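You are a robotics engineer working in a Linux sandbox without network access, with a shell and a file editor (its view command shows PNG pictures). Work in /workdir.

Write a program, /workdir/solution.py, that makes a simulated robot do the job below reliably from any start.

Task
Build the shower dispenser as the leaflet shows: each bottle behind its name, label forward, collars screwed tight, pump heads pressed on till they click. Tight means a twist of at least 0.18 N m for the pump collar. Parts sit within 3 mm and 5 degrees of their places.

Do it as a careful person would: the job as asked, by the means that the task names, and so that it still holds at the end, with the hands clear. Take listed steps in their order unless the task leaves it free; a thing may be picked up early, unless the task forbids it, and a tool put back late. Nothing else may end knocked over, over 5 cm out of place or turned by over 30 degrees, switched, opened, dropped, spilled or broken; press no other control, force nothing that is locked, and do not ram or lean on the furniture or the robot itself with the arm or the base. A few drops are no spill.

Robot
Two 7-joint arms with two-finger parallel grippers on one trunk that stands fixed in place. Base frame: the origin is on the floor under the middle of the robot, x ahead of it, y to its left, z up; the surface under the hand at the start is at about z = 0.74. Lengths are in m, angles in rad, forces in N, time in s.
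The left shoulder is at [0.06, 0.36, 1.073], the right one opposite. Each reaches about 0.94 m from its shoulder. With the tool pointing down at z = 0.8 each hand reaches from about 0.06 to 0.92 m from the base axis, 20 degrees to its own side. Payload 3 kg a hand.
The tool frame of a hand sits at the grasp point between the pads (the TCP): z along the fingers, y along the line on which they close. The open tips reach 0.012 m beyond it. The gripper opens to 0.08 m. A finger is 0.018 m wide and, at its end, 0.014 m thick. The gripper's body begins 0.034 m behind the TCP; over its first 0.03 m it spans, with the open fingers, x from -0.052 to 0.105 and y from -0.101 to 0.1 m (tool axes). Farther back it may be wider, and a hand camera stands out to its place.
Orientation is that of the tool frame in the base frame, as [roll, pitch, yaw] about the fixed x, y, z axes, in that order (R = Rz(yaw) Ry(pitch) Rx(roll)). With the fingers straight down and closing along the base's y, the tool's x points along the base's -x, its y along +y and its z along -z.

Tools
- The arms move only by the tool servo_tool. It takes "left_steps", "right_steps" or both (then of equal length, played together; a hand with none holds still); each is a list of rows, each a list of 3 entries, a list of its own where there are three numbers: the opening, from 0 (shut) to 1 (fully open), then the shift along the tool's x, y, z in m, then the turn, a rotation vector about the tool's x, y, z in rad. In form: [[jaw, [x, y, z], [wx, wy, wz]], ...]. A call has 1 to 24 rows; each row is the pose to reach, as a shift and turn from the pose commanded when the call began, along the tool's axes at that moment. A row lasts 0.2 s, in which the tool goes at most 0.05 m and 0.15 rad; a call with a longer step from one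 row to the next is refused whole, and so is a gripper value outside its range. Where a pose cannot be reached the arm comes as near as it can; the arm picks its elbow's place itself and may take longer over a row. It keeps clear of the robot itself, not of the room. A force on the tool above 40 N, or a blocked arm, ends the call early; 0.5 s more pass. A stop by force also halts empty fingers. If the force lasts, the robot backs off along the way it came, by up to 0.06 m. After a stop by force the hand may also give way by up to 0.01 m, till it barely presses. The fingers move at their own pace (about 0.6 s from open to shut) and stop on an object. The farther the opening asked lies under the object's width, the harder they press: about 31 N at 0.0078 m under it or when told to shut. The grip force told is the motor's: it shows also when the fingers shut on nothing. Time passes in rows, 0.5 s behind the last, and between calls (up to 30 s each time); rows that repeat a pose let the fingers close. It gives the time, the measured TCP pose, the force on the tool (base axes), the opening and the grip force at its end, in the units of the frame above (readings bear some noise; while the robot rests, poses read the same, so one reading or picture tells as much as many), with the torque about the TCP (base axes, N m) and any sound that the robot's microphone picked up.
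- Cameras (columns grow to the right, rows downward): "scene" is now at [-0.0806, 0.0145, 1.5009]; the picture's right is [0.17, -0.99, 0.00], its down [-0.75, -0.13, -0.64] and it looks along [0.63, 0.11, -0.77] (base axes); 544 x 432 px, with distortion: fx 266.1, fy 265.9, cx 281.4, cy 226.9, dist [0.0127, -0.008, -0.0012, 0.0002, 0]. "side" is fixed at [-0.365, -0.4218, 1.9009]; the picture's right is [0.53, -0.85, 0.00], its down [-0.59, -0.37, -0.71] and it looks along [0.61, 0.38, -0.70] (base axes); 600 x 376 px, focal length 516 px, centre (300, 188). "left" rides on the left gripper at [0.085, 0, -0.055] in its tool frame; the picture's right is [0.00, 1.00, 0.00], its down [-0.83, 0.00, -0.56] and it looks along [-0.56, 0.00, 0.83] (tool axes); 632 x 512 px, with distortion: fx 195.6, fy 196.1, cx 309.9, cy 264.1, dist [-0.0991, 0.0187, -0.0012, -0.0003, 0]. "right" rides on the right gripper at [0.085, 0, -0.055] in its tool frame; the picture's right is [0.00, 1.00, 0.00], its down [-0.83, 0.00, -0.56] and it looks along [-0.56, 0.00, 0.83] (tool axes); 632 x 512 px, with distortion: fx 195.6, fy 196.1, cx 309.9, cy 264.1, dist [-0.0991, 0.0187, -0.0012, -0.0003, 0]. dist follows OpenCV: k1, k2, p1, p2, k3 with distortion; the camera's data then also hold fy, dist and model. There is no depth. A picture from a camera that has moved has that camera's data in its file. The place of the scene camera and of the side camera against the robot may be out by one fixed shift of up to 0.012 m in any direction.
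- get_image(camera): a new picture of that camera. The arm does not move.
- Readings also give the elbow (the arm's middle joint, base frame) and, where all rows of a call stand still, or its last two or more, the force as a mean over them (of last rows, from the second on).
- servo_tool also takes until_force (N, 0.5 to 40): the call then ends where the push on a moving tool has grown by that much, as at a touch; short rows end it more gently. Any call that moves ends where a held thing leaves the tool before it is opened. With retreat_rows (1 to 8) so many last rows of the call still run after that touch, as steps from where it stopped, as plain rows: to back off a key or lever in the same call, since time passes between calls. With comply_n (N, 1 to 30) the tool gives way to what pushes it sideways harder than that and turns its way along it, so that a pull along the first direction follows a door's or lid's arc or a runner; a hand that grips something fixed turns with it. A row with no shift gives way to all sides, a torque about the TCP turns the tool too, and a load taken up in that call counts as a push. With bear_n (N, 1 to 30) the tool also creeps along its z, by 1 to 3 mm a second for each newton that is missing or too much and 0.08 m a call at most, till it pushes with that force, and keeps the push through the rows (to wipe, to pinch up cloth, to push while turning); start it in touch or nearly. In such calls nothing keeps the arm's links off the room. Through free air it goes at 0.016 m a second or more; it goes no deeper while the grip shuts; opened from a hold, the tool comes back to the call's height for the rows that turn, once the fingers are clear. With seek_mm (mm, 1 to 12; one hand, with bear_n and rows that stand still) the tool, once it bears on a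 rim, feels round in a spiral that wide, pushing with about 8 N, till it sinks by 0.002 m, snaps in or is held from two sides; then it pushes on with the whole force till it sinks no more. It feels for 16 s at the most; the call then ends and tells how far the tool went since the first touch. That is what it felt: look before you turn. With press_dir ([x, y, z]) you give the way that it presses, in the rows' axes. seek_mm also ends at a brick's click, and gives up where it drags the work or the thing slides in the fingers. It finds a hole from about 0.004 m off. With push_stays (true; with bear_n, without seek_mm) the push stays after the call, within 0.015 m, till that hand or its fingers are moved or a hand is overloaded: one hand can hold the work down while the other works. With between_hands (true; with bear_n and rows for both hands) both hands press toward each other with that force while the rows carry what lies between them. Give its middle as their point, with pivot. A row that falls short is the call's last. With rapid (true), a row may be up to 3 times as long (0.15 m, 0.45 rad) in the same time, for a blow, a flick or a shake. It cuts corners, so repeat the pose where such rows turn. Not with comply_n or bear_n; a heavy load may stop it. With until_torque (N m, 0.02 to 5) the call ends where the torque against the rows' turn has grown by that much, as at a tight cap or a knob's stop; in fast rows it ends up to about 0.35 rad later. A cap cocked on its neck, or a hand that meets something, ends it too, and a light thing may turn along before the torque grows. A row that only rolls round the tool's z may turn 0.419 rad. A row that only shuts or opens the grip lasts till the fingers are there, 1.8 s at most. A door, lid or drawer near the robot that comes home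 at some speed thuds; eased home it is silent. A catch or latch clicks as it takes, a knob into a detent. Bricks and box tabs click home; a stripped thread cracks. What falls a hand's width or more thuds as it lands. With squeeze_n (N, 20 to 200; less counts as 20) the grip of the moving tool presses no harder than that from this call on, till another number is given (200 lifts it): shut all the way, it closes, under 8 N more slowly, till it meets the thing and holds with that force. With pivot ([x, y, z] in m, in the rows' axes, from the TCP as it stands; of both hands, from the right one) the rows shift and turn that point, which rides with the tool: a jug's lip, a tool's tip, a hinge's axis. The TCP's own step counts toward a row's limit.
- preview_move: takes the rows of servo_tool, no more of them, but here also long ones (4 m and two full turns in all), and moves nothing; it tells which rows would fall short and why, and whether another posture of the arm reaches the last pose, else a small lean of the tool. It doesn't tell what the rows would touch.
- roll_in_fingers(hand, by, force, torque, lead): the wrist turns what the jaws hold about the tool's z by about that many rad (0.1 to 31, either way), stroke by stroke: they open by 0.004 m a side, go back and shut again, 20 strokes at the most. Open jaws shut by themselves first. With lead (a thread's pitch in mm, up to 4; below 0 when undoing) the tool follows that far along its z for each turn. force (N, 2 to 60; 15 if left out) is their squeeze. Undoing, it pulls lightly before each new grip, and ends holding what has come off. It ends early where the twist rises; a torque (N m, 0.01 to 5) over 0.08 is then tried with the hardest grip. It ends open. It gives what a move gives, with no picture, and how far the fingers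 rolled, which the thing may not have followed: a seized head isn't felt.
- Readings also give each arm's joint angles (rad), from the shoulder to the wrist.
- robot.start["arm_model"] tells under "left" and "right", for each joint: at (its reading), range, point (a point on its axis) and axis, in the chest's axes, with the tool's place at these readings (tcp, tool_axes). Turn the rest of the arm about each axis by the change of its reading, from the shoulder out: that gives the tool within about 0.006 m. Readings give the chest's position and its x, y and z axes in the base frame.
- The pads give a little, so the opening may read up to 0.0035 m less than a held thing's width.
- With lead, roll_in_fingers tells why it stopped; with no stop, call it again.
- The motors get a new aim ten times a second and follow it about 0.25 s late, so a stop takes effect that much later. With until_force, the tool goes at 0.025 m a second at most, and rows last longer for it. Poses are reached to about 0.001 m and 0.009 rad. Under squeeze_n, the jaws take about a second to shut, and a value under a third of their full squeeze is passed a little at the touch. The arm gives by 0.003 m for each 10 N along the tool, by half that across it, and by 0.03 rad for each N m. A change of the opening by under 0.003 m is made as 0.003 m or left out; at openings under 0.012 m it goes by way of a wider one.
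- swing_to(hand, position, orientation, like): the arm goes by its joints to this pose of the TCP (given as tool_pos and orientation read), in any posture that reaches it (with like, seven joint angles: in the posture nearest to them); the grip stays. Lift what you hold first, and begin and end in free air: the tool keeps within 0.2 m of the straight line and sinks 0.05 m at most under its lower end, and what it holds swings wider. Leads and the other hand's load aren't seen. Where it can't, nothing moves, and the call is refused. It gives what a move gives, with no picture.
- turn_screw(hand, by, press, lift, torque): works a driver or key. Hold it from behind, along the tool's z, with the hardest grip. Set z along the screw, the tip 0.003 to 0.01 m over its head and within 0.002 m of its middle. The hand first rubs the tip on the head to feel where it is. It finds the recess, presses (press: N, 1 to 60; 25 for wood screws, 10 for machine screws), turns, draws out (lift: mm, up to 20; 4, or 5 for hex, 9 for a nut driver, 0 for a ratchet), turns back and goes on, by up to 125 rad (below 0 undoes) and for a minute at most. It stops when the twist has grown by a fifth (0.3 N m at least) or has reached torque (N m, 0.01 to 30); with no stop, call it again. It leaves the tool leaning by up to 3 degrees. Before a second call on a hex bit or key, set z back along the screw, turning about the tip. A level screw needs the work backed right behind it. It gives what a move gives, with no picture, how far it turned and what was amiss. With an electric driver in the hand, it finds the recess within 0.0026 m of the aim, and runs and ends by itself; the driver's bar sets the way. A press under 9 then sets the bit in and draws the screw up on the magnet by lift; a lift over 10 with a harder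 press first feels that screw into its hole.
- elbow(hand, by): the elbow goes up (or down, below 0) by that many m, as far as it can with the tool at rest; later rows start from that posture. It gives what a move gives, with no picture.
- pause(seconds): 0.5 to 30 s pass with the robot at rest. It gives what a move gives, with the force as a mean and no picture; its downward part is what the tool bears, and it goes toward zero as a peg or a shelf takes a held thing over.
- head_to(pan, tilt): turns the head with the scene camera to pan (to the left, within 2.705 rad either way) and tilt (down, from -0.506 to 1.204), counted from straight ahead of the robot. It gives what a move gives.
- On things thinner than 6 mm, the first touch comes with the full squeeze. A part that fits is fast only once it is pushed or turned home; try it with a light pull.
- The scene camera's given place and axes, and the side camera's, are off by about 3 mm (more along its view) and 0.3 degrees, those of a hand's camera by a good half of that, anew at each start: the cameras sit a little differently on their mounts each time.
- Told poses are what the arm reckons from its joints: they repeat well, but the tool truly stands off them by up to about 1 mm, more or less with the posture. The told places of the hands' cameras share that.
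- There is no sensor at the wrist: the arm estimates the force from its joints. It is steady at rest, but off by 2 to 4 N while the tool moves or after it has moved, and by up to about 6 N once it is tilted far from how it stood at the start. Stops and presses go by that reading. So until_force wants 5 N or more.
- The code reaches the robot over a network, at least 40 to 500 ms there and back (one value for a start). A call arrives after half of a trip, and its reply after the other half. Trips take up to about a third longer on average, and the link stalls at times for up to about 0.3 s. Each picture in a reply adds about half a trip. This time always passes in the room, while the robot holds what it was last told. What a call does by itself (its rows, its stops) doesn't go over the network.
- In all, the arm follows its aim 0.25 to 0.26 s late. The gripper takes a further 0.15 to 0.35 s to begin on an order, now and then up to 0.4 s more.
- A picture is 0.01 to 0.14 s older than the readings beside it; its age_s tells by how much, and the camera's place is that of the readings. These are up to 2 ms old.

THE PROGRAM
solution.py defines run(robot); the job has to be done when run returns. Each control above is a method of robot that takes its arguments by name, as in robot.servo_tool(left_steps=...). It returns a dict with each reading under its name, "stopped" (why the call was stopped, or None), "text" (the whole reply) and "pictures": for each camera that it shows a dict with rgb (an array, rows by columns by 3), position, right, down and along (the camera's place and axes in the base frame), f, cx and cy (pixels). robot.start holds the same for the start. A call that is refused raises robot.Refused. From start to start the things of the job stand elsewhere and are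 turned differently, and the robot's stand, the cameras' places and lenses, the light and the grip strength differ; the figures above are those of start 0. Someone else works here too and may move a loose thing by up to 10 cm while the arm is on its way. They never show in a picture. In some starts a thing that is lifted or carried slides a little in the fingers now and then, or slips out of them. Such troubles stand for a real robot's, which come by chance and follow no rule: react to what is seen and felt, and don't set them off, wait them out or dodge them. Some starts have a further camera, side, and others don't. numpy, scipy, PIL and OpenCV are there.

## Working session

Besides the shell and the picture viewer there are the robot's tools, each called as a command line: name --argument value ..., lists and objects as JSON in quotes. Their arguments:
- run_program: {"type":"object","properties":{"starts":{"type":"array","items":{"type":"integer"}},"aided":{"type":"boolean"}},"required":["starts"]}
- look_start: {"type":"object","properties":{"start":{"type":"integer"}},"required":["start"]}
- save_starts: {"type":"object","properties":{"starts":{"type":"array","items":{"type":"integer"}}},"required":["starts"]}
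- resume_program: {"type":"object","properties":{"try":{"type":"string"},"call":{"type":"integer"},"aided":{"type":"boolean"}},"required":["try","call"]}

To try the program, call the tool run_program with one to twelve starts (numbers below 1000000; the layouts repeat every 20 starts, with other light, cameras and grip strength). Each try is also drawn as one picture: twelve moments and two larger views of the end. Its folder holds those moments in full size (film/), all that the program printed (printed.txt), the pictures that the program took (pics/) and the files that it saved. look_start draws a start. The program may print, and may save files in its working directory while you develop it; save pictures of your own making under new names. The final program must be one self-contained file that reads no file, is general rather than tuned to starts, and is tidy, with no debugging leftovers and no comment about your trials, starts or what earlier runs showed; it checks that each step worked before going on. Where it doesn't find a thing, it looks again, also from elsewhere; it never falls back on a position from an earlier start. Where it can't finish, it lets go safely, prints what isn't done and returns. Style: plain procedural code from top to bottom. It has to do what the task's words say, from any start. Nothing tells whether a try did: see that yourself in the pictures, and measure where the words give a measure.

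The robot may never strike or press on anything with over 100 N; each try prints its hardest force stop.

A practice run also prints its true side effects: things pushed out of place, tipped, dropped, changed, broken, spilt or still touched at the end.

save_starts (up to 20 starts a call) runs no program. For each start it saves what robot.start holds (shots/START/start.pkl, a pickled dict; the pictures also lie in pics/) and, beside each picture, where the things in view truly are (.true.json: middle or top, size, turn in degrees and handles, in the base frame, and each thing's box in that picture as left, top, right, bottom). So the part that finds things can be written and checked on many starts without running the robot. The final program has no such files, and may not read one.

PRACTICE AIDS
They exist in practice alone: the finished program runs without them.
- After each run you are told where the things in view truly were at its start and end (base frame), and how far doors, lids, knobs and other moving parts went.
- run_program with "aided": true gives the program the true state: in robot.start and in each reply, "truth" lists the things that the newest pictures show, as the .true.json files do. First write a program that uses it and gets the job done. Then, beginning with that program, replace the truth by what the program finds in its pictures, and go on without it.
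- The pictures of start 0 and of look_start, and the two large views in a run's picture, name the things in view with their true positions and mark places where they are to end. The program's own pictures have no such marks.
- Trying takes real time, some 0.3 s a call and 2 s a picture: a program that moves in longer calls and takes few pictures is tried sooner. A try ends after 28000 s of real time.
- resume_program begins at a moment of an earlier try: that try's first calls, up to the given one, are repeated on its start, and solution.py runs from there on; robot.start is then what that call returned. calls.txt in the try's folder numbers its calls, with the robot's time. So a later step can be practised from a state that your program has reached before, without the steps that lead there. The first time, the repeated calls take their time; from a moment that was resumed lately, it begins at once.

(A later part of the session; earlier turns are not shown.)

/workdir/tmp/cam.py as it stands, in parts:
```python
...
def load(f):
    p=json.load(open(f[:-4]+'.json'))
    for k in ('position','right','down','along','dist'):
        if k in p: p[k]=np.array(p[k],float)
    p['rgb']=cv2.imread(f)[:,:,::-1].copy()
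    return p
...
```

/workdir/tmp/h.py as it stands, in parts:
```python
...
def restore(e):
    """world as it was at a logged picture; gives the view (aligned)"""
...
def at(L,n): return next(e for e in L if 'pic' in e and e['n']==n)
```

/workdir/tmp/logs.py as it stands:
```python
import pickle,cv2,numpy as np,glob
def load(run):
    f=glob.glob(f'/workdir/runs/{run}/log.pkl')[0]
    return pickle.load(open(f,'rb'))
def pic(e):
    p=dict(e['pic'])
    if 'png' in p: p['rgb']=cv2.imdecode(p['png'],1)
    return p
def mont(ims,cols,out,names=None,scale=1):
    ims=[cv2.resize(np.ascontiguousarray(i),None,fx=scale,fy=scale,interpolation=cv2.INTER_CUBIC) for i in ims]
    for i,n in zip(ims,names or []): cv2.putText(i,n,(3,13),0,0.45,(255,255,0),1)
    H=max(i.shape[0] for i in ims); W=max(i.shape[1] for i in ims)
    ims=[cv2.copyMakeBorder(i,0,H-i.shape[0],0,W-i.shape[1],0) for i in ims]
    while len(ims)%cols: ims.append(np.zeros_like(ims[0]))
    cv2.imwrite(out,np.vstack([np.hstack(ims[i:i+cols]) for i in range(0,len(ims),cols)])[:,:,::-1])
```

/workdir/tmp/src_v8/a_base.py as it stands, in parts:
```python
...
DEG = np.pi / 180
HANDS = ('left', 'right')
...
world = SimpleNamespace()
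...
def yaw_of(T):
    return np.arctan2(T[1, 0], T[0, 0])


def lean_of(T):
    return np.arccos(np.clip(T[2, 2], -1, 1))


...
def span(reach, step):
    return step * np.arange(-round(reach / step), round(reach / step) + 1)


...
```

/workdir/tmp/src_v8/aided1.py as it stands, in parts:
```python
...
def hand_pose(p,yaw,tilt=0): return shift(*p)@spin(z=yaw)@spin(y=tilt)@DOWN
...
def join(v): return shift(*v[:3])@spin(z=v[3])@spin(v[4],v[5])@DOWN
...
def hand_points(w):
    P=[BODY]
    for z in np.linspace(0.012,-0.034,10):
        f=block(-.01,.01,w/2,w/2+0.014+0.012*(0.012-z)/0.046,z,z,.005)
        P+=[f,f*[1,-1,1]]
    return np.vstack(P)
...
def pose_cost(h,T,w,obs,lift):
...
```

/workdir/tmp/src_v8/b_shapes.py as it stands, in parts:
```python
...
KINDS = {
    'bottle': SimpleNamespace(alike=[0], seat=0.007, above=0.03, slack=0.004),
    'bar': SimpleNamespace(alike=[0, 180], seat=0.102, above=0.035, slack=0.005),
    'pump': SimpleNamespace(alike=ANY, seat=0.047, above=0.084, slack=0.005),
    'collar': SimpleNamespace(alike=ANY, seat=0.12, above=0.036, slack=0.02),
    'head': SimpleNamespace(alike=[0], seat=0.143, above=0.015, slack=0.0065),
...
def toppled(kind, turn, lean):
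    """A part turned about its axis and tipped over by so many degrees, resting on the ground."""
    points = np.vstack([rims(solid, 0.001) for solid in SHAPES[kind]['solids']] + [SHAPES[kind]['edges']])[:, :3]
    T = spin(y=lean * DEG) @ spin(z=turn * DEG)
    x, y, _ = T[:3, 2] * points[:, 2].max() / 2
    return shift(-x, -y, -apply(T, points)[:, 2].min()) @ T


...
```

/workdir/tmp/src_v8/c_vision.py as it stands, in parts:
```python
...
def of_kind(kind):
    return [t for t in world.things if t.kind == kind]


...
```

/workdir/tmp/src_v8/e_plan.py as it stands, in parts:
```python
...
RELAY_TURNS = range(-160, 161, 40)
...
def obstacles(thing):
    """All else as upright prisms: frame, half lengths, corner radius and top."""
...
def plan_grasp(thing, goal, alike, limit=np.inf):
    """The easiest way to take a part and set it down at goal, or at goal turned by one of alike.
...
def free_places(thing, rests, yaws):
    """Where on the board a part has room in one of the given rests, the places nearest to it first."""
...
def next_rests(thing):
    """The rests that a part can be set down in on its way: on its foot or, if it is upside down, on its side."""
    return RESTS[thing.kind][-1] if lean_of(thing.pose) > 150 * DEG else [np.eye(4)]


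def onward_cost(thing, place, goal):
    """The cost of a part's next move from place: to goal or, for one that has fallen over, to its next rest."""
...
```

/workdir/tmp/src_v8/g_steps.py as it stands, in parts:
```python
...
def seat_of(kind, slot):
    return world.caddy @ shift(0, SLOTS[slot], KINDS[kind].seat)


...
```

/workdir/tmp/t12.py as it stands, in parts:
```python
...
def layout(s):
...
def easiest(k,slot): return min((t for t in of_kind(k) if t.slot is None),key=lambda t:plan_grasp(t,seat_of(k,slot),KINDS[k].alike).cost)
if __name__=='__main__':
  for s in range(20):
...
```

View /workdir/tmp/m.png

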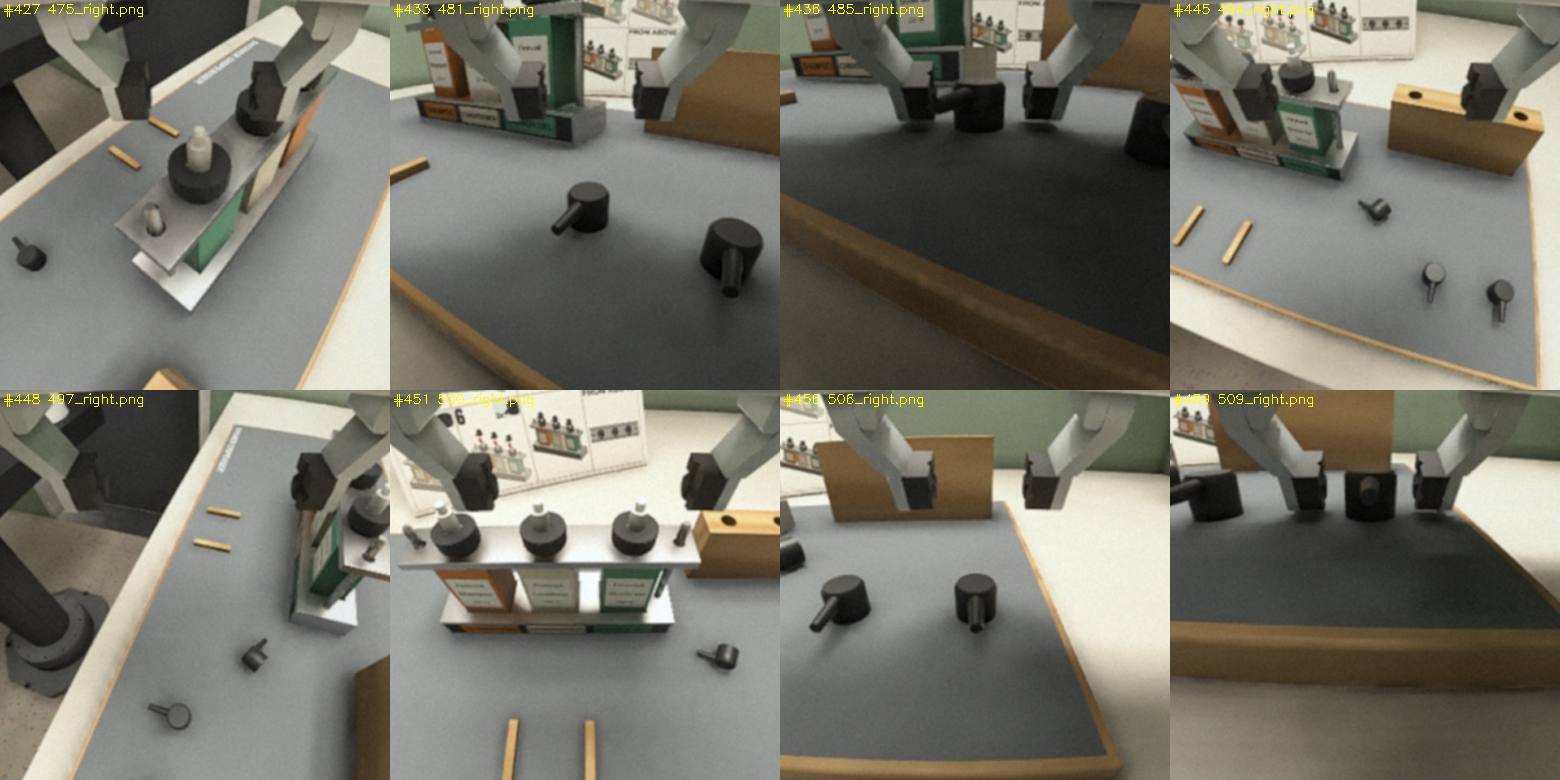

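```bash
cd /workdir && for s in 354 355; do echo "=== $s"; awk '/INJECTED/{f=1} f' runs/048_start$s/log.txt | grep -v "stroke\|caddy\|HEARD\| seat \|STOP\|File\|^  " | cut -c1-130 | head -85; done
```

```text
=== 354
 522 #280  TROUBLE INJECTED drop
 524 #281  LOSE collar
 534 #289  locate collar ['(-26.5 -142.0 0.3 y-0 l0.0)']
 534 #289  NOTE round collar (-26.5 -142.0 0.3 y-0 l0.0) cpu 8 [('pump collar', array([ -27., -143.,    6.]), 87.0, 0), ('pump col
 548 #292  == install collar 1 (14.9 -251.0 -0.0 y-0 l0.1)
 548 #292  pick right cost 16.1 tilt 25 yaw 5 open 50 (-0.2 -0.1 120.0 y30 l0.0)
 579 #297  hover (15.1 -251.1 0.0 y-0 l0.1) err [0.8 0.4 0.8] y83 true tilt 0
 586 #301  picked open 32.7 35.8
 594 #306  held change [ 0.3  0.  -0. ] [-0. -0. -0.] err [0.8 0.7 0.6] y83 true tilt 0
 598 #309  held change [ 0.2 -0.  -0. ] [-0.1 -0.  -0. ] err [0.5 0.8 0.5] y83 true tilt 0
 601 #311  lowered dz 2.2 [-1.0, 0.3, -1.4]
 605 #315  seen (-0.2 0.6 119.7 y30 l0.0) 0.87 err [0.4 0.1 0.5] y83 true tilt 0
 605 #315  INSTALLED collar (-0.2 0.6 119.7 y30 l0.0) err [0.4 0.1 0.5] y83 true tilt 0 cpu 112
 614 #320  seen (-0.3 0.7 119.9 y30 l0.1) 0.70 err [0.4 0.2 0.7] y83 true tilt 0
 698 #358  seen (0.4 -0.1 114.2 y-0 l0.0) 0.70 err [1.  0.4 1. ] y65 true tilt 0
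 698 #358  == install collar 0 (-26.5 -142.0 0.3 y-0 l0.0)
 698 #358  pick right cost 17.8 tilt 20 yaw 30 open 64 (0.0 -68.2 120.0 y20 l0.0)
 735 #363  hover (-26.9 -142.4 0.3 y-0 l0.0) err [-0.3  0.1  1.1] y-177 true tilt 0
 742 #367  picked open 32.4 36.0
 749 #372  held change [ 0.1 -0.  -0.1] [-0.  -0.3 -0. ] err [0.7 0.6 0.6] y-175 true tilt 1
 752 #375  held change [ 0.1 -0.  -0.1] [-0.2  0.1  0. ] err [0.3 0.3 0.9] y-175 true tilt 0
 756 #377  lowered dz 2.6 [0.1, -0.1, 0.8]
 761 #381  seen (0.4 -68.1 119.8 y20 l0.0) 0.75 err [0.1 0.4 0.6] y-174 true tilt 0
 761 #381  INSTALLED collar (0.4 -68.1 119.8 y20 l0.0) err [0.1 0.4 0.6] y-174 true tilt 0 cpu 141
 768 #385  seen (0.8 -68.1 120.3 y20 l0.0) 0.68 err [0.4 0.4 1.1] y-174 true tilt 0
 901 #456  seen (0.3 -68.3 114.4 y-0 l0.0) 0.68 err [0.9 0.2 1.2] y-177 true tilt 0
 901 #456  == install head 2 (-115.2 -307.3 -0.1 y0 l0.1)
 901 #456  pick right cost 2.0 tilt 0 yaw 0 open 36 (0.4 68.1 143.0 y-0 l0.0)
 910 #461  hover (-115.4 -307.1 -0.1 y-0 l0.1) err [0.8 0.4 0.7] y-0 true tilt 0
 917 #465  picked open 20.1 35.8
 920 #466  NOTE DROP head at 0.48
 924 #468  TROUBLE INJECTED drop
 925 #469  LOSE head
 936 #477  locate head ['(-60.1 -133.3 -0.0 y0 l0.0)']
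 936 #477  NOTE round head (-60.1 -133.3 -0.0 y0 l0.0) cpu 2 [('pump head', array([-125., -175.,    8.]), -90.0, 0), ('pump head',
 943 #480  == install head 2 (-115.3 -175.1 -0.1 y1 l0.1)
 943 #480  pick right cost 3.0 tilt 0 yaw 0 open 36 (0.1 68.2 143.0 y-0 l0.0)
 949 #484  hover (-115.2 -174.9 -0.1 y-0 l0.1) err [0.9 0.6 0.7] y-0 true tilt 0
 956 #488  picked open 20.1 35.7
 964 #493  held change [0.2 0.  0. ] [ 0.1 -0.1 -0.7] err [0.9 0.8 1.2] y0 true tilt 1
 968 #496  held change [0.1 0.  0. ] [0.  0.  0.1] err [0.4 0.7 0.9] y0 true tilt 1
 976 #499  pressed [-4.0, -3.1, 21.7] (0.3 67.8 141.5 y180 l179.8)
 976 #499  lowered dz -15.1 [-4.0, -3.1, 21.7]
 980 #503  seen (0.3 68.8 143.1 y0 l0.0) 0.71 err [0.4 0.4 0.9] y0 true tilt 1
 990 #506  pressed [1.5, 0.8, 1.0] (1.2 69.4 173.5 y-110 l179.6)
 995 #510  seen (0.2 68.6 143.3 y0 l0.1) 0.72 err [0.3 0.1 1.1] y0 true tilt 0
 995 #510  INSTALLED head (0.2 68.6 143.3 y0 l0.1) err [0.3 0.1 1.1] y0 true tilt 0 cpu 148
 995 #510  == install head 1 (-104.5 -230.8 0.0 y-168 l0.3)
 995 #510  pick right cost 2.5 tilt 0 yaw 180 open 36 (0.1 0.2 143.0 y0 l0.0)
1002 #514  hover (-104.4 -231.3 0.0 y-167 l0.2) err [-0.4  0.1  0.8] y-0 true tilt 0
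1009 #518  picked open 20.1 35.8
1012 #519  NOTE DROP head at 0.46
1016 #521  TROUBLE INJECTED drop
1018 #522  LOSE head
1030 #530  locate head ['(-65.0 -31.0 10.1 y-75 l89.8)']
1030 #530  NOTE round head (-65.0 -31.0 10.1 y-75 l89.8) cpu 13 [('pump head', array([ -9.,  68., 151.]), -90.0, 0), ('pump head',
1048 #533  == install head 1 (-60.1 -133.3 -0.0 y0 l0.0)
1048 #533  pick right cost 4.4 tilt 20 yaw 20 open 36 (-0.0 0.2 143.0 y-0 l0.0)
1058 #538  hover (-60.3 -133.2 -0.0 y1 l0.1) err [0.9 0.1 0.8] y-0 true tilt 0
1065 #542  picked open 19.8 36.1
1072 #547  held change [0.2 0.1 0. ] [ 0.   0.2 -2.6] err [0.6 1.2 1.1] y-2 true tilt 0
1075 #550  held change [ 0.1  0.1 -0. ] [-0.  0.  0.] err [1.  1.  1.2] y-1 true tilt 0
1083 #553  pressed [-3.1, -2.8, 21.4] (-1.7 -0.2 145.7 y-158 l160.4)
1083 #553  lowered dz -14.0 [-3.1, -2.8, 21.4]
1088 #557  seen (0.7 0.9 143.0 y1 l0.1) 0.75 err [0.8 1.2 0.8] y-1 true tilt 0
1098 #560  pressed [0.8, -0.1, 1.9] (1.5 1.5 173.4 y-110 l179.7)
1101 #564  seen (0.8 0.5 143.4 y2 l0.0) 0.72 err [0.9 0.7 1.2] y-0 true tilt 0
1101 #564  INSTALLED head (0.8 0.5 143.4 y2 l0.0) err [0.9 0.7 1.2] y-0 true tilt 0 cpu 165
1101 #564  == install head 0 (-65.0 -31.0 10.1 y-75 l89.8)
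1101 #564  RELAY (21.0 250.0 10.7 y-90 l90.0)
1101 #564  NOTE relay cpu 297
1101 #564  pick left cost 12.3 tilt 110 yaw -70 open 36 (21.0 250.0 10.7 y-90 l90.0)
1144 #571  hover (-66.0 -31.3 11.3 y-74 l90.8) err [ 0.8 -7.6 20. ] y91 true tilt 90
1151 #575  picked open 19.5 35.4
1160 #581  held change [ 0.  -0.2 -0.7] [-1.4 -0.4  0. ] err [-1.1 -7.  20. ] y84 true tilt 88
1166 #584  held change [-0. -0. -0.] [ 0.  -0.   1.3] err [-1.8 -6.4 20.4] y79 true tilt 86
1169 #586  lowered dz 0.1 [0.0, 0.2, -0.1]
1172 #588  LOSE head
1183 #596  locate head ['(22.3 249.7 8.7 y-88 l89.7)']
1183 #596  NOTE round head (22.3 249.7 8.7 y-88 l89.7) cpu 11 [('pump head', array([ -9.,  68., 151.]), -90.0, 0), ('pump head', a
1183 #596  NOT YET head (22.3 249.7 8.7 y-88 l89.7) err [ 0.4 -8.7 17.5] y91 true tilt 90 cpu 474
1183 #596  == install head 0 (22.3 249.7 8.7 y-88 l89.7)
1183 #596  RELAY (-69.0 300.0 10.2 y-90 l90.0)
1183 #596  NOTE relay cpu 30
1183 #596  pick left cost 8.2 tilt 90 yaw 105 open 36 (-69.0 300.0 10.2 y-90 l90.0)
=== 355
 428 #263  TROUBLE INJECTED drop
 429 #264  LOSE collar
 439 #272  locate collar ['(-58.7 -220.6 14.7 y180 l178.7)']
 439 #272  NOTE round collar (-58.7 -220.6 14.7 y180 l178.7) cpu 8 [('pump collar', array([ -17., -180.,    8.]), 5.0, 0), ('pump 
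 451 #275  == install collar 1 (-17.2 -180.3 -0.1 y0 l0.1)
 451 #275  pick right cost 4.2 tilt 20 yaw 20 open 50 (0.0 0.2 120.0 y15 l0.0)
 462 #279  hover (-17.7 -180.3 -0.1 y0 l0.1) err [-1.2 -0.1 -0.8] y-95 true tilt 0
 468 #283  picked open 32.1 35.3
 471 #284  NOTE DROP collar at 0.30
 473 #286  TROUBLE INJECTED drop
 475 #287  LOSE collar
 486 #296  locate collar ['(-18.9 -163.3 0.0 y-0 l0.0)']
 486 #296  NOTE round collar (-18.9 -163.3 0.0 y-0 l0.0) cpu 1 [('pump collar', array([ -19., -163.,    8.]), 9.0, 0), ('pump coll
 491 #299  == install collar 1 (-18.9 -163.3 0.0 y-0 l0.0)
 491 #299  pick right cost 6.3 tilt 15 yaw 25 open 50 (0.1 0.2 120.0 y10 l0.0)
 506 #303  hover (-19.4 -163.4 0.0 y0 l0.0) err [-0.9 -0.3 -0.6] y-99 true tilt 0
 512 #307  picked open 32.1 35.1
 519 #312  held change [0.1 0.1 0. ] [0.  0.1 0. ] err [-0.1  0.3 -0.2] y-99 true tilt 0
 522 #315  held change [ 0.   0.1 -0. ] [0.1 0.1 0. ] err [-0.5  0.4 -1. ] y-99 true tilt 0
 525 #317  lowered dz 2.9 [-1.4, 4.3, 0.2]
 529 #321  seen (0.3 0.1 120.3 y10 l0.0) 0.82 err [-1.1  0.3 -0.4] y-100 true tilt 0
 529 #321  INSTALLED collar (0.3 0.1 120.3 y10 l0.0) err [-1.1  0.3 -0.4] y-100 true tilt 0 cpu 76
 537 #326  seen (0.8 0.4 120.3 y10 l0.1) 0.78 err [-0.7  0.6 -0.3] y-100 true tilt 0
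 615 #362  seen (0.3 0.0 114.3 y-0 l0.0) 0.80 err [-0.1  0.2 -0.4] y-97 true tilt 0
 615 #362  == install collar 0 (-58.7 -220.6 14.7 y180 l178.7)
 615 #362  RELAY (-60.0 -250.0 14.3 y-179 l180.0)
 615 #362  NOTE relay cpu 285
 615 #362  pick right cost 1.1 tilt 180 yaw 140 open 50 (-60.0 -250.0 14.3 y-179 l180.0)
 652 #367  hover (-59.0 -220.9 14.5 y180 l178.9) err [-0.4  0.3 13.8] y127 true tilt 180
 658 #371  picked open 31.8 34.7
 665 #377  held change [-0.3  0.1 -0. ] [0. 0. 0.] err [-0.9  0.4 14. ] y128 true tilt 180
 668 #380  held change [-0.1  0.1  0. ] [-0. -0. -0.] err [-0.9 -0.1 14.1] y127 true tilt 180
 672 #382  lowered dz -0.2 [-0.7, 2.7, 1.1]
 674 #384  LOSE collar
 683 #391  locate collar ['(-32.3 -87.7 51.5 y-3 l92.5)']
 683 #391  NOTE round collar (-32.3 -87.7 51.5 y-3 l92.5) cpu 6 [('pump collar', array([  0.,  -0., 122.]), 7.0, 0), ('pump collar
 683 #391  NOT YET collar (-32.3 -87.7 51.5 y-3 l92.5) err [-32.7 -87.5 -63.1] y-100 true tilt 0 cpu 369
 683 #391  == install collar 0 (-32.3 -87.7 51.5 y-3 l92.5)
 683 #391  RELAY (-106.2 243.0 17.0 y-10 l90.0)
 683 #391  NOTE relay cpu 99
 683 #391  pick left cost 13.4 tilt 70 yaw -175 open 50 (-106.2 243.0 17.0 y-10 l90.0)
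 723 #398  LOSE collar
 723 #398  TROUBLE a part has been moved
 737 #408  locate collar ['(-59.8 -249.7 14.7 y180 l179.6)']
 737 #408  NOTE round collar (-59.8 -249.7 14.7 y180 l179.6) cpu 1 [('pump collar', array([  0.,  -0., 122.]), 7.0, 0), ('pump col
 742 #411  == install collar 0 (-59.8 -249.7 14.7 y180 l179.6)
 742 #411  RELAY (-60.0 -250.0 14.3 y176 l180.0)
 742 #411  NOTE relay cpu 275
 742 #411  pick right cost 1.1 tilt 180 yaw 140 open 50 (-60.0 -250.0 14.3 y176 l180.0)
 781 #417  hover (-59.9 -250.2 14.6 y-180 l179.3) err [-0.4 -0.1 13.9] y127 true tilt 180
 787 #421  picked open 31.5 35.2
 794 #427  held change [-0.1 -0.   0.1] [ 0.1 -0.   0. ] err [-0.9  0.3 14.3] y127 true tilt 180
 797 #430  held change [-0.1  0.   0. ] [-0.  -0.1 -0. ] err [ 0.  -0.1 14.3] y127 true tilt 180
 801 #432  lowered dz 0.1 [-1.0, 3.3, 0.5]
 804 #434  LOSE collar
 812 #441  locate collar ['(-62.1 -252.4 11.9 y180 l176.3)']
 812 #441  NOTE round collar (-62.1 -252.4 11.9 y180 l176.3) cpu 7 [('pump collar', array([  0.,  -0., 122.]), 7.0, 0), ('pump col
 812 #441  NOT YET collar (-62.1 -252.4 11.9 y180 l176.3) err [-1.6 -2.2 11.3] y131 true tilt 180 cpu 752
 812 #441  == install collar 0 (-62.1 -252.4 11.9 y180 l176.3)
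 812 #441  RELAY (-60.0 -250.0 14.3 y-148 l180.0)
 812 #441  NOTE relay cpu 223
 812 #441  pick right cost 1.4 tilt 180 yaw 170 open 50 (-60.0 -250.0 14.3 y-148 l180.0)
 848 #445  hover (-60.3 -249.7 13.3 y180 l178.8) err [ 0.3  0.5 12.7] y131 true tilt 180
 854 #449  picked open 31.8 34.8
 861 #455  held change [-0.2  0.   0. ] [-0. -0.  0.] err [-0.3 -0.1 14. ] y131 true tilt 180
 864 #458  held change [-0.1  0.   0. ] [ 0.  -0.1  0. ] err [-1.  -0.1 13.5] y131 true tilt 180
 868 #460  lowered dz 0.3 [-0.4, 2.1, 4.6]
 870 #462  LOSE collar
 879 #469  locate collar ['(-31.2 -124.0 45.5 y4 l93.8)']
 879 #469  NOTE round collar (-31.2 -124.0 45.5 y4 l93.8) cpu 6 [('pump collar', array([  0.,  -0., 122.]), 7.0, 0), ('pump collar
 879 #469  NOT YET collar (-31.2 -124.0 45.5 y4 l93.8) err [ 28.3 126.1  44.8] y-77 true tilt 180 cpu 981
 879 #469  == install collar 0 (-31.2 -124.0 45.5 y4 l93.8)
 879 #469  RELAY (-146.4 -106.2 17.0 y-150 l90.0)
 879 #469  NOTE relay cpu 115
 879 #469  pick right cost 12.1 tilt 70 yaw -10 open 50 (-146.4 -106.2 17.0 y-150 l90.0)
 916 #474  LOSE collar
 916 #474  TROUBLE a part has been moved
 931 #483  locate collar ['(-60.6 -250.1 14.5 y-180 l179.0)']
 931 #483  NOTE round collar (-60.6 -250.1 14.5 y-180 l179.0) cpu 1 [('pump collar', array([  0.,  -0., 122.]), 7.0, 0), ('pump co
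 937 #486  == install collar 0 (-60.6 -250.1 14.5 y-180 l179.0)
 937 #486  RELAY (-60.0 -250.0 14.3 y-168 l180.0)
 937 #486  NOTE relay cpu 292
 937 #486  pick right cost 1.2 tilt 180 yaw 155 open 50 (-60.0 -250.0 14.3 y-168 l180.0)
 972 #490  hover (-60.9 -250.5 14.5 y-179 l178.9) err [-1.4 -0.3 13.9] y100 true tilt 180
 978 #494  picked open 32.1 35.0
```

```bash
cd /workdir && for s in 356 357 358 359; do echo "=== $s"; awk '/INJECTED/{f=1} f' runs/048_start$s/log.txt | grep -v "stroke\|caddy\|HEARD\| seat \|STOP\|File\|^  \|held change\|hover\|picked\|lowered" | cut -c1-120 | head -32; done; cat tmp/inj_drop.py; grep -h -B0 "lowered dz" runs/04[0-6]*/log.txt | wc -l
```

```text
=== 356
 420 #240  TROUBLE INJECTED drop
 422 #241  LOSE collar
 436 #251  locate collar ['(-16.1 -197.3 0.0 y0 l0.0)']
 436 #251  NOTE round collar (-16.1 -197.3 0.0 y0 l0.0) cpu 1 [('pump collar', array([ -22., -157.,    7.]), 66.0, 0), (
 442 #254  == install collar 2 (-30.4 -307.1 0.0 y0 l0.1)
 442 #254  pick right cost 4.1 tilt 20 yaw -15 open 50 (0.0 68.2 120.0 y55 l0.0)
 494 #277  seen (-0.3 68.0 120.3 y55 l0.0) 0.83 err [ 0.4  0.  -0. ] y-0 true tilt 0
 494 #277  INSTALLED collar (-0.3 68.0 120.3 y55 l0.0) err [ 0.4  0.  -0. ] y-0 true tilt 0 cpu 74
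 505 #283  seen (-0.1 68.5 120.6 y55 l0.1) 0.76 err [0.6 0.5 0.3] y-0 true tilt 0
 603 #330  seen (-0.1 68.4 114.4 y0 l0.0) 0.79 err [0.7 0.5 0.1] y-42 true tilt 0
 603 #330  == install collar 1 (-16.1 -197.3 0.0 y0 l0.0)
 603 #330  pick right cost 9.9 tilt 15 yaw 30 open 80 (0.0 0.0 120.0 y5 l0.0)
 657 #354  seen (-0.3 0.5 120.3 y5 l0.0) 0.81 err [ 0.3 -0.4 -0.1] y-16 true tilt 0
 657 #354  INSTALLED collar (-0.3 0.5 120.3 y5 l0.0) err [ 0.3 -0.4 -0.1] y-16 true tilt 0 cpu 92
 667 #360  seen (-0.6 0.9 120.4 y5 l0.1) 0.76 err [ 0.  -0.1  0. ] y-16 true tilt 0
 755 #398  seen (-0.5 0.3 114.3 y0 l0.0) 0.78 err [ 0.1  0.4 -0. ] y-7 true tilt 0
 755 #398  == install collar 0 (-22.2 -157.2 -0.2 y0 l0.1)
 755 #398  pick right cost 9.8 tilt 25 yaw 30 open 64 (0.1 -67.9 120.0 y10 l0.0)
 775 #405  LOSE collar
 775 #405  TROUBLE a part has been moved
 790 #414  locate collar ['(-4.1 -152.1 -0.0 y0 l0.0)']
 790 #414  NOTE round collar (-4.1 -152.1 -0.0 y0 l0.0) cpu 1 [('pump collar', array([  -4., -152.,    7.]), 131.0, 0), 
 796 #417  == install collar 0 (-4.1 -152.1 -0.0 y0 l0.0)
 796 #417  RELAY None
 796 #417  NOTE relay cpu 9
 796 #417  LOSE collar
 796 #417  TROUBLE there is no way to take the collar
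 836 #424  locate collar ['(-4.0 -152.1 -0.0 y0 l0.0)']
 836 #424  NOTE round collar (-4.0 -152.1 -0.0 y0 l0.0) cpu 1 [('pump collar', array([  -4., -152.,    7.]), 131.0, 0), 
 842 #427  == install collar 0 (-4.0 -152.1 -0.0 y0 l0.0)
 842 #427  RELAY None
 842 #427  NOTE relay cpu 8
=== 357
 299 #191  TROUBLE INJECTED drop
 301 #192  LOSE collar
 311 #200  locate collar ['(13.0 -218.4 -0.0 y-0 l0.1)']
 311 #200  NOTE round collar (13.0 -218.4 -0.0 y-0 l0.1) cpu 1 [('pump collar', array([ -48., -191.,    7.]), -87.0, 0),
 317 #203  == install collar 2 (-30.2 -241.1 -0.0 y-0 l0.0)
 317 #203  pick right cost 4.3 tilt 0 yaw -20 open 50 (0.4 68.0 120.0 y100 l0.0)
 347 #212  NOTE DROP collar at 0.07
 349 #214  TROUBLE INJECTED drop
 351 #215  LOSE collar
 360 #223  locate collar ['None']
 360 #223  NOTE round collar None cpu 7 [('pump collar', array([ -48., -191.,    7.]), -87.0, 0), ('pump collar', array(
 396 #243  locate collar ['None']
 459 #265  locate collar ['None']
 459 #265  TROUBLE a collar is not to be found
 499 #272  locate collar ['(-29.5 -74.7 38.5 y-175 l92.8)']
 499 #272  NOTE round collar (-29.5 -74.7 38.5 y-175 l92.8) cpu 8 [('pump collar', array([ -48., -191.,    7.]), -87.0, 
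 511 #275  == install collar 2 (-48.2 -191.1 -0.0 y-0 l0.1)
 511 #275  pick right cost 1.8 tilt 0 yaw 30 open 50 (0.4 68.1 120.0 y50 l0.0)
 548 #297  seen (0.0 68.1 120.4 y50 l0.0) 0.79 err [-0.4  0.1  0.3] y-7 true tilt 0
 548 #297  INSTALLED collar (0.0 68.1 120.4 y50 l0.0) err [-0.4  0.1  0.3] y-7 true tilt 0 cpu 147
 554 #302  seen (0.5 68.3 120.4 y50 l0.0) 0.72 err [0.1 0.3 0.2] y-7 true tilt 0
 642 #345  seen (0.6 67.8 114.3 y-0 l0.0) 0.73 err [ 0.2 -0.1  0.2] y-47 true tilt 0
 642 #345  == install collar 1 (13.0 -218.4 -0.0 y-0 l0.1)
 642 #345  pick right cost 10.4 tilt 20 yaw 180 open 80 (0.3 -0.1 120.0 y-0 l0.0)
 660 #351  LOSE collar
 660 #351  TROUBLE a part has been moved
 675 #360  locate collar ['(13.4 -218.5 -0.0 y-0 l0.1)']
 675 #360  NOTE round collar (13.4 -218.5 -0.0 y-0 l0.1) cpu 1 [('pump collar', array([  0.,  68., 121.]), -43.0, 0), ('
 681 #363  == install collar 1 (13.4 -218.5 -0.0 y-0 l0.1)
 681 #363  pick right cost 10.4 tilt 20 yaw 180 open 80 (0.2 -0.0 120.0 y-0 l0.0)
 701 #368  LOSE collar
 701 #368  TROUBLE a part has been moved
=== 358
 345 #191  TROUBLE INJECTED drop
 347 #192  LOSE collar
 359 #200  locate collar ['None']
 359 #200  NOTE round collar None cpu 7 [('pump collar', array([ -30., -174.,    7.]), -90.0, 0), ('pump collar', array(
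 401 #221  locate collar ['(20.5 -201.3 16.5 y104 l90.2)']
 434 #224  == install collar 2 (-30.3 -241.1 0.0 y0 l0.1)
 434 #224  pick right cost 3.0 tilt 5 yaw 25 open 50 (0.1 68.1 120.0 y15 l0.0)
 477 #248  seen (-0.8 67.3 120.3 y15 l0.0) 0.78 err [-0.2 -1.5 -0. ] y-0 true tilt 0
 477 #248  INSTALLED collar (-0.8 67.3 120.3 y15 l0.0) err [-0.2 -1.5 -0. ] y-0 true tilt 0 cpu 85
 486 #253  seen (0.4 67.3 120.5 y15 l0.0) 0.77 err [ 0.9 -1.5  0.2] y-0 true tilt 0
 585 #299  seen (0.5 67.4 114.7 y0 l0.0) 0.74 err [ 1.  -1.4  0.4] y-4 true tilt 0
 585 #299  == install collar 1 (-30.1 -175.2 -0.2 y0 l0.1)
 585 #299  pick right cost 2.8 tilt 10 yaw 20 open 50 (0.1 -0.2 120.0 y-0 l0.0)
 625 #322  seen (-0.2 0.4 120.3 y-0 l0.0) 0.78 err [-0.8 -0.4 -0.1] y-0 true tilt 0
 625 #322  INSTALLED collar (-0.2 0.4 120.3 y-0 l0.0) err [-0.8 -0.4 -0.1] y-0 true tilt 0 cpu 89
 634 #327  seen (0.8 0.2 120.5 y-0 l0.0) 0.78 err [ 0.2 -0.6  0.1] y-0 true tilt 0
 727 #371  seen (0.4 -0.2 114.8 y0 l0.0) 0.78 err [ 0.9 -0.9  0.4] y13 true tilt 0
 727 #371  == install collar 0 (20.5 -201.3 16.5 y104 l90.2)
 727 #371  RELAY None
 727 #371  NOTE relay cpu 1
 727 #371  LOSE collar
 727 #371  TROUBLE there is no way to take the collar
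 743 #379  locate collar ['(28.4 -199.5 17.0 y-7 l87.9)']
 743 #379  NOTE round collar (28.4 -199.5 17.0 y-7 l87.9) cpu 7 [('pump collar', array([ -0.,   1., 121.]), -103.0, 0), 
 755 #382  == install collar 0 (28.4 -199.5 17.0 y-7 l87.9)
 755 #382  RELAY None
 755 #382  NOTE relay cpu 0
Traceback (most recent call last):
RuntimeError: no way
 755 #382  END cpu 98
=== 359
 305 #195  TROUBLE INJECTED drop
 307 #196  LOSE collar
 316 #204  locate collar ['(24.2 -163.5 13.7 y-180 l178.6)']
 316 #204  NOTE round collar (24.2 -163.5 13.7 y-180 l178.6) cpu 1 [('pump collar', array([ -24., -193.,    7.]), -94.0,
 322 #207  == install collar 2 (-24.2 -193.2 -0.1 y-0 l0.0)
 322 #207  pick right cost 8.4 tilt 15 yaw 30 open 50 (0.1 68.1 120.0 y15 l0.0)
 363 #229  seen (-0.6 67.3 120.5 y15 l0.0) 0.80 err [-0.8 -0.6  0.4] y9 true tilt 0
 363 #229  INSTALLED collar (-0.6 67.3 120.5 y15 l0.0) err [-0.8 -0.6  0.4] y9 true tilt 0 cpu 72
 371 #235  seen (-0.7 68.3 120.6 y15 l0.0) 0.70 err [-0.8  0.4  0.5] y9 true tilt 0
 456 #277  seen (-0.0 68.3 114.5 y-0 l0.0) 0.65 err [-0.2  0.3  0.5] y6 true tilt 0
 456 #277  == install collar 1 (-30.2 -241.1 -0.1 y-0 l0.0)
 456 #277  pick right cost 2.9 tilt 0 yaw -10 open 50 (0.5 0.1 120.0 y0 l0.0)
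 474 #288  NOTE DROP collar at 0.16
 476 #290  TROUBLE INJECTED drop
 478 #291  LOSE collar
 487 #299  locate collar ['(-26.2 -189.3 -0.0 y-0 l0.0)']
 487 #299  NOTE round collar (-26.2 -189.3 -0.0 y-0 l0.0) cpu 1 [('pump collar', array([  0.,  68., 121.]), -96.0, 0), (
 492 #302  == install collar 1 (-26.2 -189.3 -0.0 y-0 l0.0)
 492 #302  pick right cost 3.7 tilt 5 yaw 20 open 50 (0.2 -0.2 120.0 y25 l0.0)
 522 #324  seen (0.2 -0.2 120.8 y25 l0.0) 0.75 err [-0.8 -1.1  0.8] y-1 true tilt 0
 522 #324  INSTALLED collar (0.2 -0.2 120.8 y25 l0.0) err [-0.8 -1.1  0.8] y-1 true tilt 0 cpu 79
 530 #329  seen (1.4 0.4 120.7 y25 l0.0) 0.80 err [ 0.3 -0.6  0.6] y-1 true tilt 0
 620 #378  seen (0.5 -0.2 114.6 y-0 l0.0) 0.82 err [ 0.4 -0.1  0.6] y-8 true tilt 0
 620 #378  == install collar 0 (24.2 -163.5 13.7 y-180 l178.6)
 620 #378  RELAY None
 620 #378  NOTE relay cpu 2
 620 #378  LOSE collar
 620 #378  TROUBLE there is no way to take the collar
 634 #386  locate collar ['(24.0 -163.6 14.3 y180 l179.9)']
 634 #386  NOTE round collar (24.0 -163.6 14.3 y180 l179.9) cpu 1 [('pump collar', array([  0.,  68., 121.]), -96.0, 0),
 641 #389  == install collar 0 (24.0 -163.6 14.3 y180 l179.9)
 641 #389  RELAY None

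# ---- practice: let parts go in the middle of their carry
DROP = SimpleNamespace(rng=None, done=[], armed=None)
_pick = pick
def pick(thing, grasp):
    _pick(thing, grasp)
    if DROP.rng is None:
        DROP.rng = np.random.default_rng(int(world.robot.start['left_tool_pos'][0] * 1e4) + int(world.robot.start['pictures']['left']['f'] * 100))
    DROP.armed = None
    if thing.kind in DROP_KINDS and not any(t is thing for t in DROP.done) and DROP.rng.uniform() < DROP_SHARE:
        DROP.armed = DROP.rng.uniform(*DROP_RANGE)
    DROP.done.append(thing)
_servo = servo
def servo(hand, poses, opening=None, **options):
    if DROP.armed is None or not world.held or norm((poses[-1] - world.aim[hand])[:2, 3]) < 0.03:
        return _servo(hand, poses, opening, **options)
    k = int(DROP.armed * len(poses)) - 1
    say('NOTE DROP', world.held.kind, 'at %.2f' % DROP.armed)
    DROP.armed = None
    poses = (list(poses) + [poses[-1]] * 4)[:max(k, 0) + 3]
    steps = [untwist(inv(world.aim[hand]) @ T) for T in poses]
    rows = [[0.0 if i < k else float((world.width + 0.006) / 0.08), d[:3].tolist(), d[3:].tolist()] for i, d in enumerate(steps)]
    world.reply = world.robot.servo_tool(**{f'{hand}_steps': rows})
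    world.aim[hand] = poses[-1]
    set_jaws(hand, 0)
    raise Trouble('INJECTED drop')
_look_round = look_round
def look_round(thing):
    t0 = time.process_time()
    _look_round(thing)
    say('NOTE round', thing.kind, rel(thing.pose), 'cpu %.0f' % (time.process_time() - t0), [(e['name'][-14:], np.round(1000 * apply(inv(world.kit), np.array(e['centre']))), e['yaw'], e['tilt']) for e in DEV.truth or () if NAME[thing.kind] in e['name']])
    if thing.pose is None:
        DROP.failed = getattr(DROP, 'failed', 0) + 1
        if DROP.failed >= DROP_GIVE_UP:
            raise RuntimeError('not found')
553
```

```bash
cd /workdir/tmp && cat t55.py; ls ../runs/048_start355/; cat > t61.py <<'EOF'
from h import *
L=load('048_start355'); restore(at(L,411))
def rel(T):
    R=inv(world.kit)@T; return '(%.0f %.0f %.0f y%.0f l%.0f)'%(*(R[:3,3]*1000),yaw_of(R)/DEG,lean_of(R)/DEG)
for t in world.things: print(t.kind,t.slot,rel(t.pose))
t=[t for t in of_kind('collar') if t.slot is None][0]; goal=seat_of('collar',0)
yaws=yaw_of(goal)+np.array(RELAY_TURNS)*DEG
st=list(islice(free_places(t,next_rests(t),yaws),90))
for p in st[:36]:
    t0=time.time(); c=onward_cost(t,p,goal); t1=time.time(); g=plan_grasp(t,p,KINDS['collar'].alike)
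    print(rel(p),'%.1f'%c,'%.1f'%g.cost,'%.1fs %.1fs'%(t1-t0,time.time()-t1),flush=True)
EOF
python3 t61.py
```

```text
from t12 import *
if os.environ.get("HK"): import hk
N=int(sys.argv[1]); rng=np.random.default_rng(int(sys.argv[2]))
only=eval(sys.argv[3]) if len(sys.argv)>3 else None
bad=0
for i in range(N):
    s=(i*7+int(sys.argv[2]))%20; layout(s); kind=('collar','head')[rng.integers(2)]; done=rng.integers(3)
    for k in ('bottle','pump','collar','head'):
        for j,t in enumerate(of_kind(k)):
            if k==kind and j>=done: break
            t.pose=seat_of(k,2-j); t.slot=2-j
        if k==kind: break
    of_kind('bar')[0].pose=seat_of('bar',1)
    t=of_kind(kind)[done]; slot=2-done; goal=seat_of(kind,slot)
    f=0 if rng.uniform()<.4 else rng.uniform()
    p=t.pose[:3,3]*(1-f)+f*goal[:3,3]
    rs=RESTS[kind][int(os.environ.get('REST',rng.integers(1,3)))]; rest=rs[rng.integers(len(rs))]
    PTS=SHAPES[kind]['edges'][:,:3]
    for _ in range(3000):
        a,r=rng.uniform(0,6.28),rng.uniform(.0,.1)
        pose=shift(p[0]+r*np.cos(a),p[1]+r*np.sin(a),.752)@spin(z=rng.uniform(0,6.28))@rest
        if ground(apply(pose,np.array([[0,0,.01]])),-.005)[0]>.75 and clearance(apply(pose,PTS),obstacles(t))>0.0005: break
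    else: continue
    if only and i not in only: continue
    t.pose=pose; R=inv(world.kit)@pose; out=[]; t0=time.time()
    for _ in range(8):
        g=NO_WAY if must_stand_up(t) else plan_grasp(t,goal,KINDS[kind].alike)
        if g is not NO_WAY: out.append(desc(t,g)); break
        g=plan_relay(t,goal)
        if g is NO_WAY: out.append('BAD'); break
        out.append('R'+desc(t,g)); t.tried.append(g)
        T=g.goal; l=lean_of(T); want=round(l/(90*DEG))*90*DEG
        if abs(l-want)>.01:
            ax=np.cross([0,0,1],T[:3,2]); ax/=norm(ax); T=shift(*T[:3,3])@spin(*ax*(want-l))@shift(*-T[:3,3])@T
            T=shift(z=.752-apply(T,PTS)[:,2].min())@T
        t.pose=T@twist(rng.normal(0,1,6)*0)
    else: out.append('BAD loop')
    bad+='BAD' in out[-1]
    if 'BAD' in out[-1] or not os.environ.get('QUIET'): print(i,'kit',world.kit[:2,3],kind,done,(R[:2,3]*1000).round(),'lean',round(lean_of(R)/DEG),*out,'%.0fs'%(time.time()-t0),flush=True)
print('bad',bad)
calls.txt
film
film.png
log.pkl
log.txt
pics
printed.txt
solution.py
bar 1 (0 -0 103 y-0 l1)
bottle 2 (-0 69 7 y-0 l0)
pump 0 (-0 -68 47 y-0 l0)
collar None (-60 -250 15 y180 l180)
head None (-115 -307 -0 y-0 l0)
bottle 1 (-1 -0 7 y-1 l1)
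pump 2 (0 68 47 y-0 l0)
collar 1 (0 0 114 y-0 l0)
head None (-115 -175 -0 y0 l0)
bottle 0 (-0 -68 7 y-1 l0)
pump 1 (-0 0 47 y-0 l0)
collar 2 (1 67 114 y-0 l0)
head None (-115 -241 -0 y1 l0)
(-53 -248 17 y-3 l90) inf inf 0.1s 0.6s
(-56 -244 17 y-3 l90) inf inf 0.0s 0.6s
(-61 -243 17 y-3 l90) inf inf 0.0s 0.6s
(-65 -245 17 y-3 l90) inf inf 0.1s 0.6s
(-67 -250 17 y-3 l90) inf inf 0.1s 0.6s
(-65 -255 17 y-3 l90) inf inf 0.1s 0.6s
(-61 -257 17 y-3 l90) inf inf 0.1s 0.6s
(-56 -256 17 y-3 l90) inf inf 0.0s 0.6s
(-53 -252 17 y-3 l90) inf inf 0.0s 0.6s
(-8 -248 17 y-3 l90) inf inf 0.0s 0.6s
(-11 -244 17 y-3 l90) inf inf 0.0s 0.6s
(-16 -243 17 y-3 l90) inf inf 0.0s 0.6s
(-20 -245 17 y-3 l90) inf inf 0.1s 0.6s
(-22 -250 17 y-3 l90) inf inf 0.1s 0.6s
(-20 -255 17 y-3 l90) inf inf 0.1s 0.5s
(-16 -257 17 y-3 l90) inf inf 0.1s 0.5s
(-11 -256 17 y-3 l90) inf inf 0.0s 0.5s
(-8 -252 17 y-3 l90) inf inf 0.0s 0.5s
(-53 -198 17 y-3 l90) inf inf 0.0s 0.6s
(-56 -194 17 y-3 l90) inf inf 0.0s 0.5s
(-61 -193 17 y-3 l90) inf inf 0.0s 0.5s
(-65 -195 17 y-3 l90) inf inf 0.1s 0.6s
(-67 -200 17 y-3 l90) inf inf 0.1s 0.6s
(-65 -205 17 y-3 l90) inf inf 0.1s 0.6s
(-61 -207 17 y-3 l90) inf inf 0.1s 0.5s
(-56 -206 17 y-3 l90) inf inf 0.0s 0.6s
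(-53 -202 17 y-3 l90) inf inf 0.0s 0.6s
(-53 -298 17 y-3 l90) inf inf 0.0s 0.6s
(-56 -294 17 y-3 l90) inf inf 0.0s 0.6s
(-61 -293 17 y-3 l90) inf inf 0.0s 0.6s
(-65 -295 17 y-3 l90) inf inf 0.1s 0.6s
(-67 -300 17 y-3 l90) inf inf 0.1s 0.6s
(-65 -305 17 y-3 l90) inf inf 0.1s 0.6s
(-61 -307 17 y-3 l90) inf inf 0.1s 0.6s
(-56 -306 17 y-3 l90) inf inf 0.0s 0.5s
(-53 -302 17 y-3 l90) inf inf 0.0s 0.6s
```

```bash
cd /workdir/tmp && cat > t62.py <<'EOF'
from h import *
L=load('048_start355'); restore(at(L,411))
t=[t for t in of_kind('collar') if t.slot is None][0]; goal=seat_of('collar',0)
for p in free_places(t,[toppled('collar',0,180)],[0]):
    R=inv(world.kit)@p
    t0=time.time(); c=onward_cost(t,p,goal); t1=time.time(); g=plan_grasp(t,p,KINDS['collar'].alike)
    print('(%.0f %.0f)'%tuple(R[:2,3]*1000),'%.1f'%c,'%.1f'%g.cost,end=' | ',flush=True)
EOF
python3 t62.py
```

```text
(-60 -250) inf 1.0 | (-15 -250) inf 2.3 | (-60 -200) inf 1.0 | (-60 -300) inf 1.1 | (-15 -200) inf 3.2 | (-15 -300) inf 2.3 | (-60 -150) inf 1.9 | (-105 -100) inf 1.1 | (-150 -100) inf 1.1 | (75 -100) inf inf | (75 -50) inf 8.5 | (75 0) inf inf | (75 50) inf inf | (-105 100) inf 1.9 | (-150 100) inf 1.6 | (75 100) inf inf | (-60 150) inf inf | (-105 150) inf 3.4 | (-150 150) inf 3.3 | (75 150) inf inf | (-60 200) inf inf | (-15 200) inf inf | (-105 200) inf inf | (30 200) inf inf | (-150 200) inf 10.3 | (75 200) inf inf | (-60 250) inf inf | (-15 250) inf inf | (-105 250) inf inf | (30 250) inf inf | (-150 250) inf inf | (75 250) 7.0 inf | (-60 300) inf inf | (-15 300) inf inf | (-105 300) inf inf | (30 300) inf inf | (-150 300) inf inf | (75 300) 9.1 inf | 
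```

```bash
cd /workdir/tmp && cat > t63.py <<'EOF'
from t12 import *
def stage(s,kind,done):
    layout(s)
    for k in ('bottle','pump','collar','head'):
        for j,t in enumerate(of_kind(k)):
            if k==kind and j>=done: break
            t.pose=seat_of(k,2-j); t.slot=2-j
        if k==kind: break
    of_kind('bar')[0].pose=seat_of('bar',1); of_kind('bar')[0].slot=1
    return of_kind(kind)[done]
if __name__=='__main__':
  pts=hand_points(0.05)
  for s in (0,1,2,3,4,5,7,9,10,13,16,17,18,19):
    t=stage(s,'collar',0); pr=obstacles(t); out={h:[] for h in HANDS}
    for p in free_places(t,[np.eye(4)],span(180*DEG,20*DEG)[1:]):
        for h in HANDS:
            c=sum(pose_cost(h,hand_pose(p[:3,3]+[0,0,.02],yaw_of(p),a*DEG),pts,pr,0.15) for a in (-30,50))
            if np.isfinite(c): out[h].append((round(c,1),*[int(round(x)) for x in (inv(world.kit)@p)[:2,3]*1000],int(round(yaw_of(p)/DEG))))
    print(s,world.kit[:2,3])
    for h in HANDS: print('   ',h,len(out[h]),' '.join('%.1f(%d %d y%d)'%o for o in sorted(out[h])[:7]))
EOF
python3 t63.py
```

```text
0 [0.56 0.1 ]
    left 1 1.6(75 300 y-80)
    right 0 
1 [0.61 0.15]
    left 4 1.6(75 250 y-80) 1.7(75 300 y-80) 2.1(-15 300 y-80) 3.3(30 300 y-80)
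    right 0 
2 [0.76 0.05]
    left 11 1.6(-150 150 y-100) 1.6(-105 300 y-80) 1.6(-60 300 y-80) 1.7(-150 200 y-100) 1.7(-105 250 y-100) 1.7(-60 250 y-100) 2.0(-15 300 y-80)
    right 1 7.8(-150 -100 y120)
3 [0.71 0.  ]
    left 6 2.7(-150 250 y-100) 2.7(-105 250 y-100) 2.7(-60 250 y-100) 3.3(-15 300 y-80) 4.5(30 300 y-80) 5.8(30 300 y60)
    right 0 
4 [0.76 0.  ]
    left 9 1.6(-150 150 y-100) 1.7(-150 200 y-100) 2.7(-150 250 y-100) 2.7(-105 250 y-100) 2.7(-60 250 y-100) 2.8(-60 300 y-80) 3.3(-15 300 y-80)
    right 1 7.8(-150 -100 y120)
5 [0.61 0.05]
    left 2 1.5(75 250 y-80) 1.6(75 300 y-80)
    right 0 
7 [0.66 0.  ]
    left 5 1.9(75 250 y-80) 2.7(-60 250 y-100) 2.9(75 300 y-80) 4.5(30 300 y-80) 6.3(75 300 y60)
    right 0 
9 [ 0.56 -0.05]
    left 0 
    right 0 
10 [0.66 0.15]
    left 7 1.6(75 250 y-80) 1.7(-60 300 y-80) 1.7(75 300 y-80) 2.1(-15 300 y-80) 2.7(75 300 y-60) 3.3(30 300 y-80) 3.5(75 250 y-60)
    right 1 10.6(-150 -100 y120)
13 [0.71 0.05]
    left 9 1.6(-150 200 y-100) 1.6(-60 300 y-80) 2.0(-15 300 y-80) 2.1(30 300 y-100) 2.2(75 300 y-100) 3.2(30 300 y-80) 3.4(75 300 y-80)
    right 1 7.8(-150 -100 y120)
16 [0.71 0.1 ]
    left 10 1.6(-150 150 y-100) 1.6(-105 300 y-80) 1.6(-60 300 y-80) 1.8(75 300 y-100) 2.0(75 300 y-80) 2.1(-15 300 y-80) 3.0(30 300 y-60)
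    right 1 9.2(-150 -100 y120)
17 [0.61 0.  ]
    left 2 1.9(75 250 y-80) 2.8(75 300 y-80)
    right 0 
18 [ 0.61 -0.05]
    left 0 
    right 0 
19 [0.61 0.15]
    left 4 1.6(75 250 y-80) 1.7(75 300 y-80) 2.1(-15 300 y-80) 3.3(30 300 y-80)
    right 0 
```

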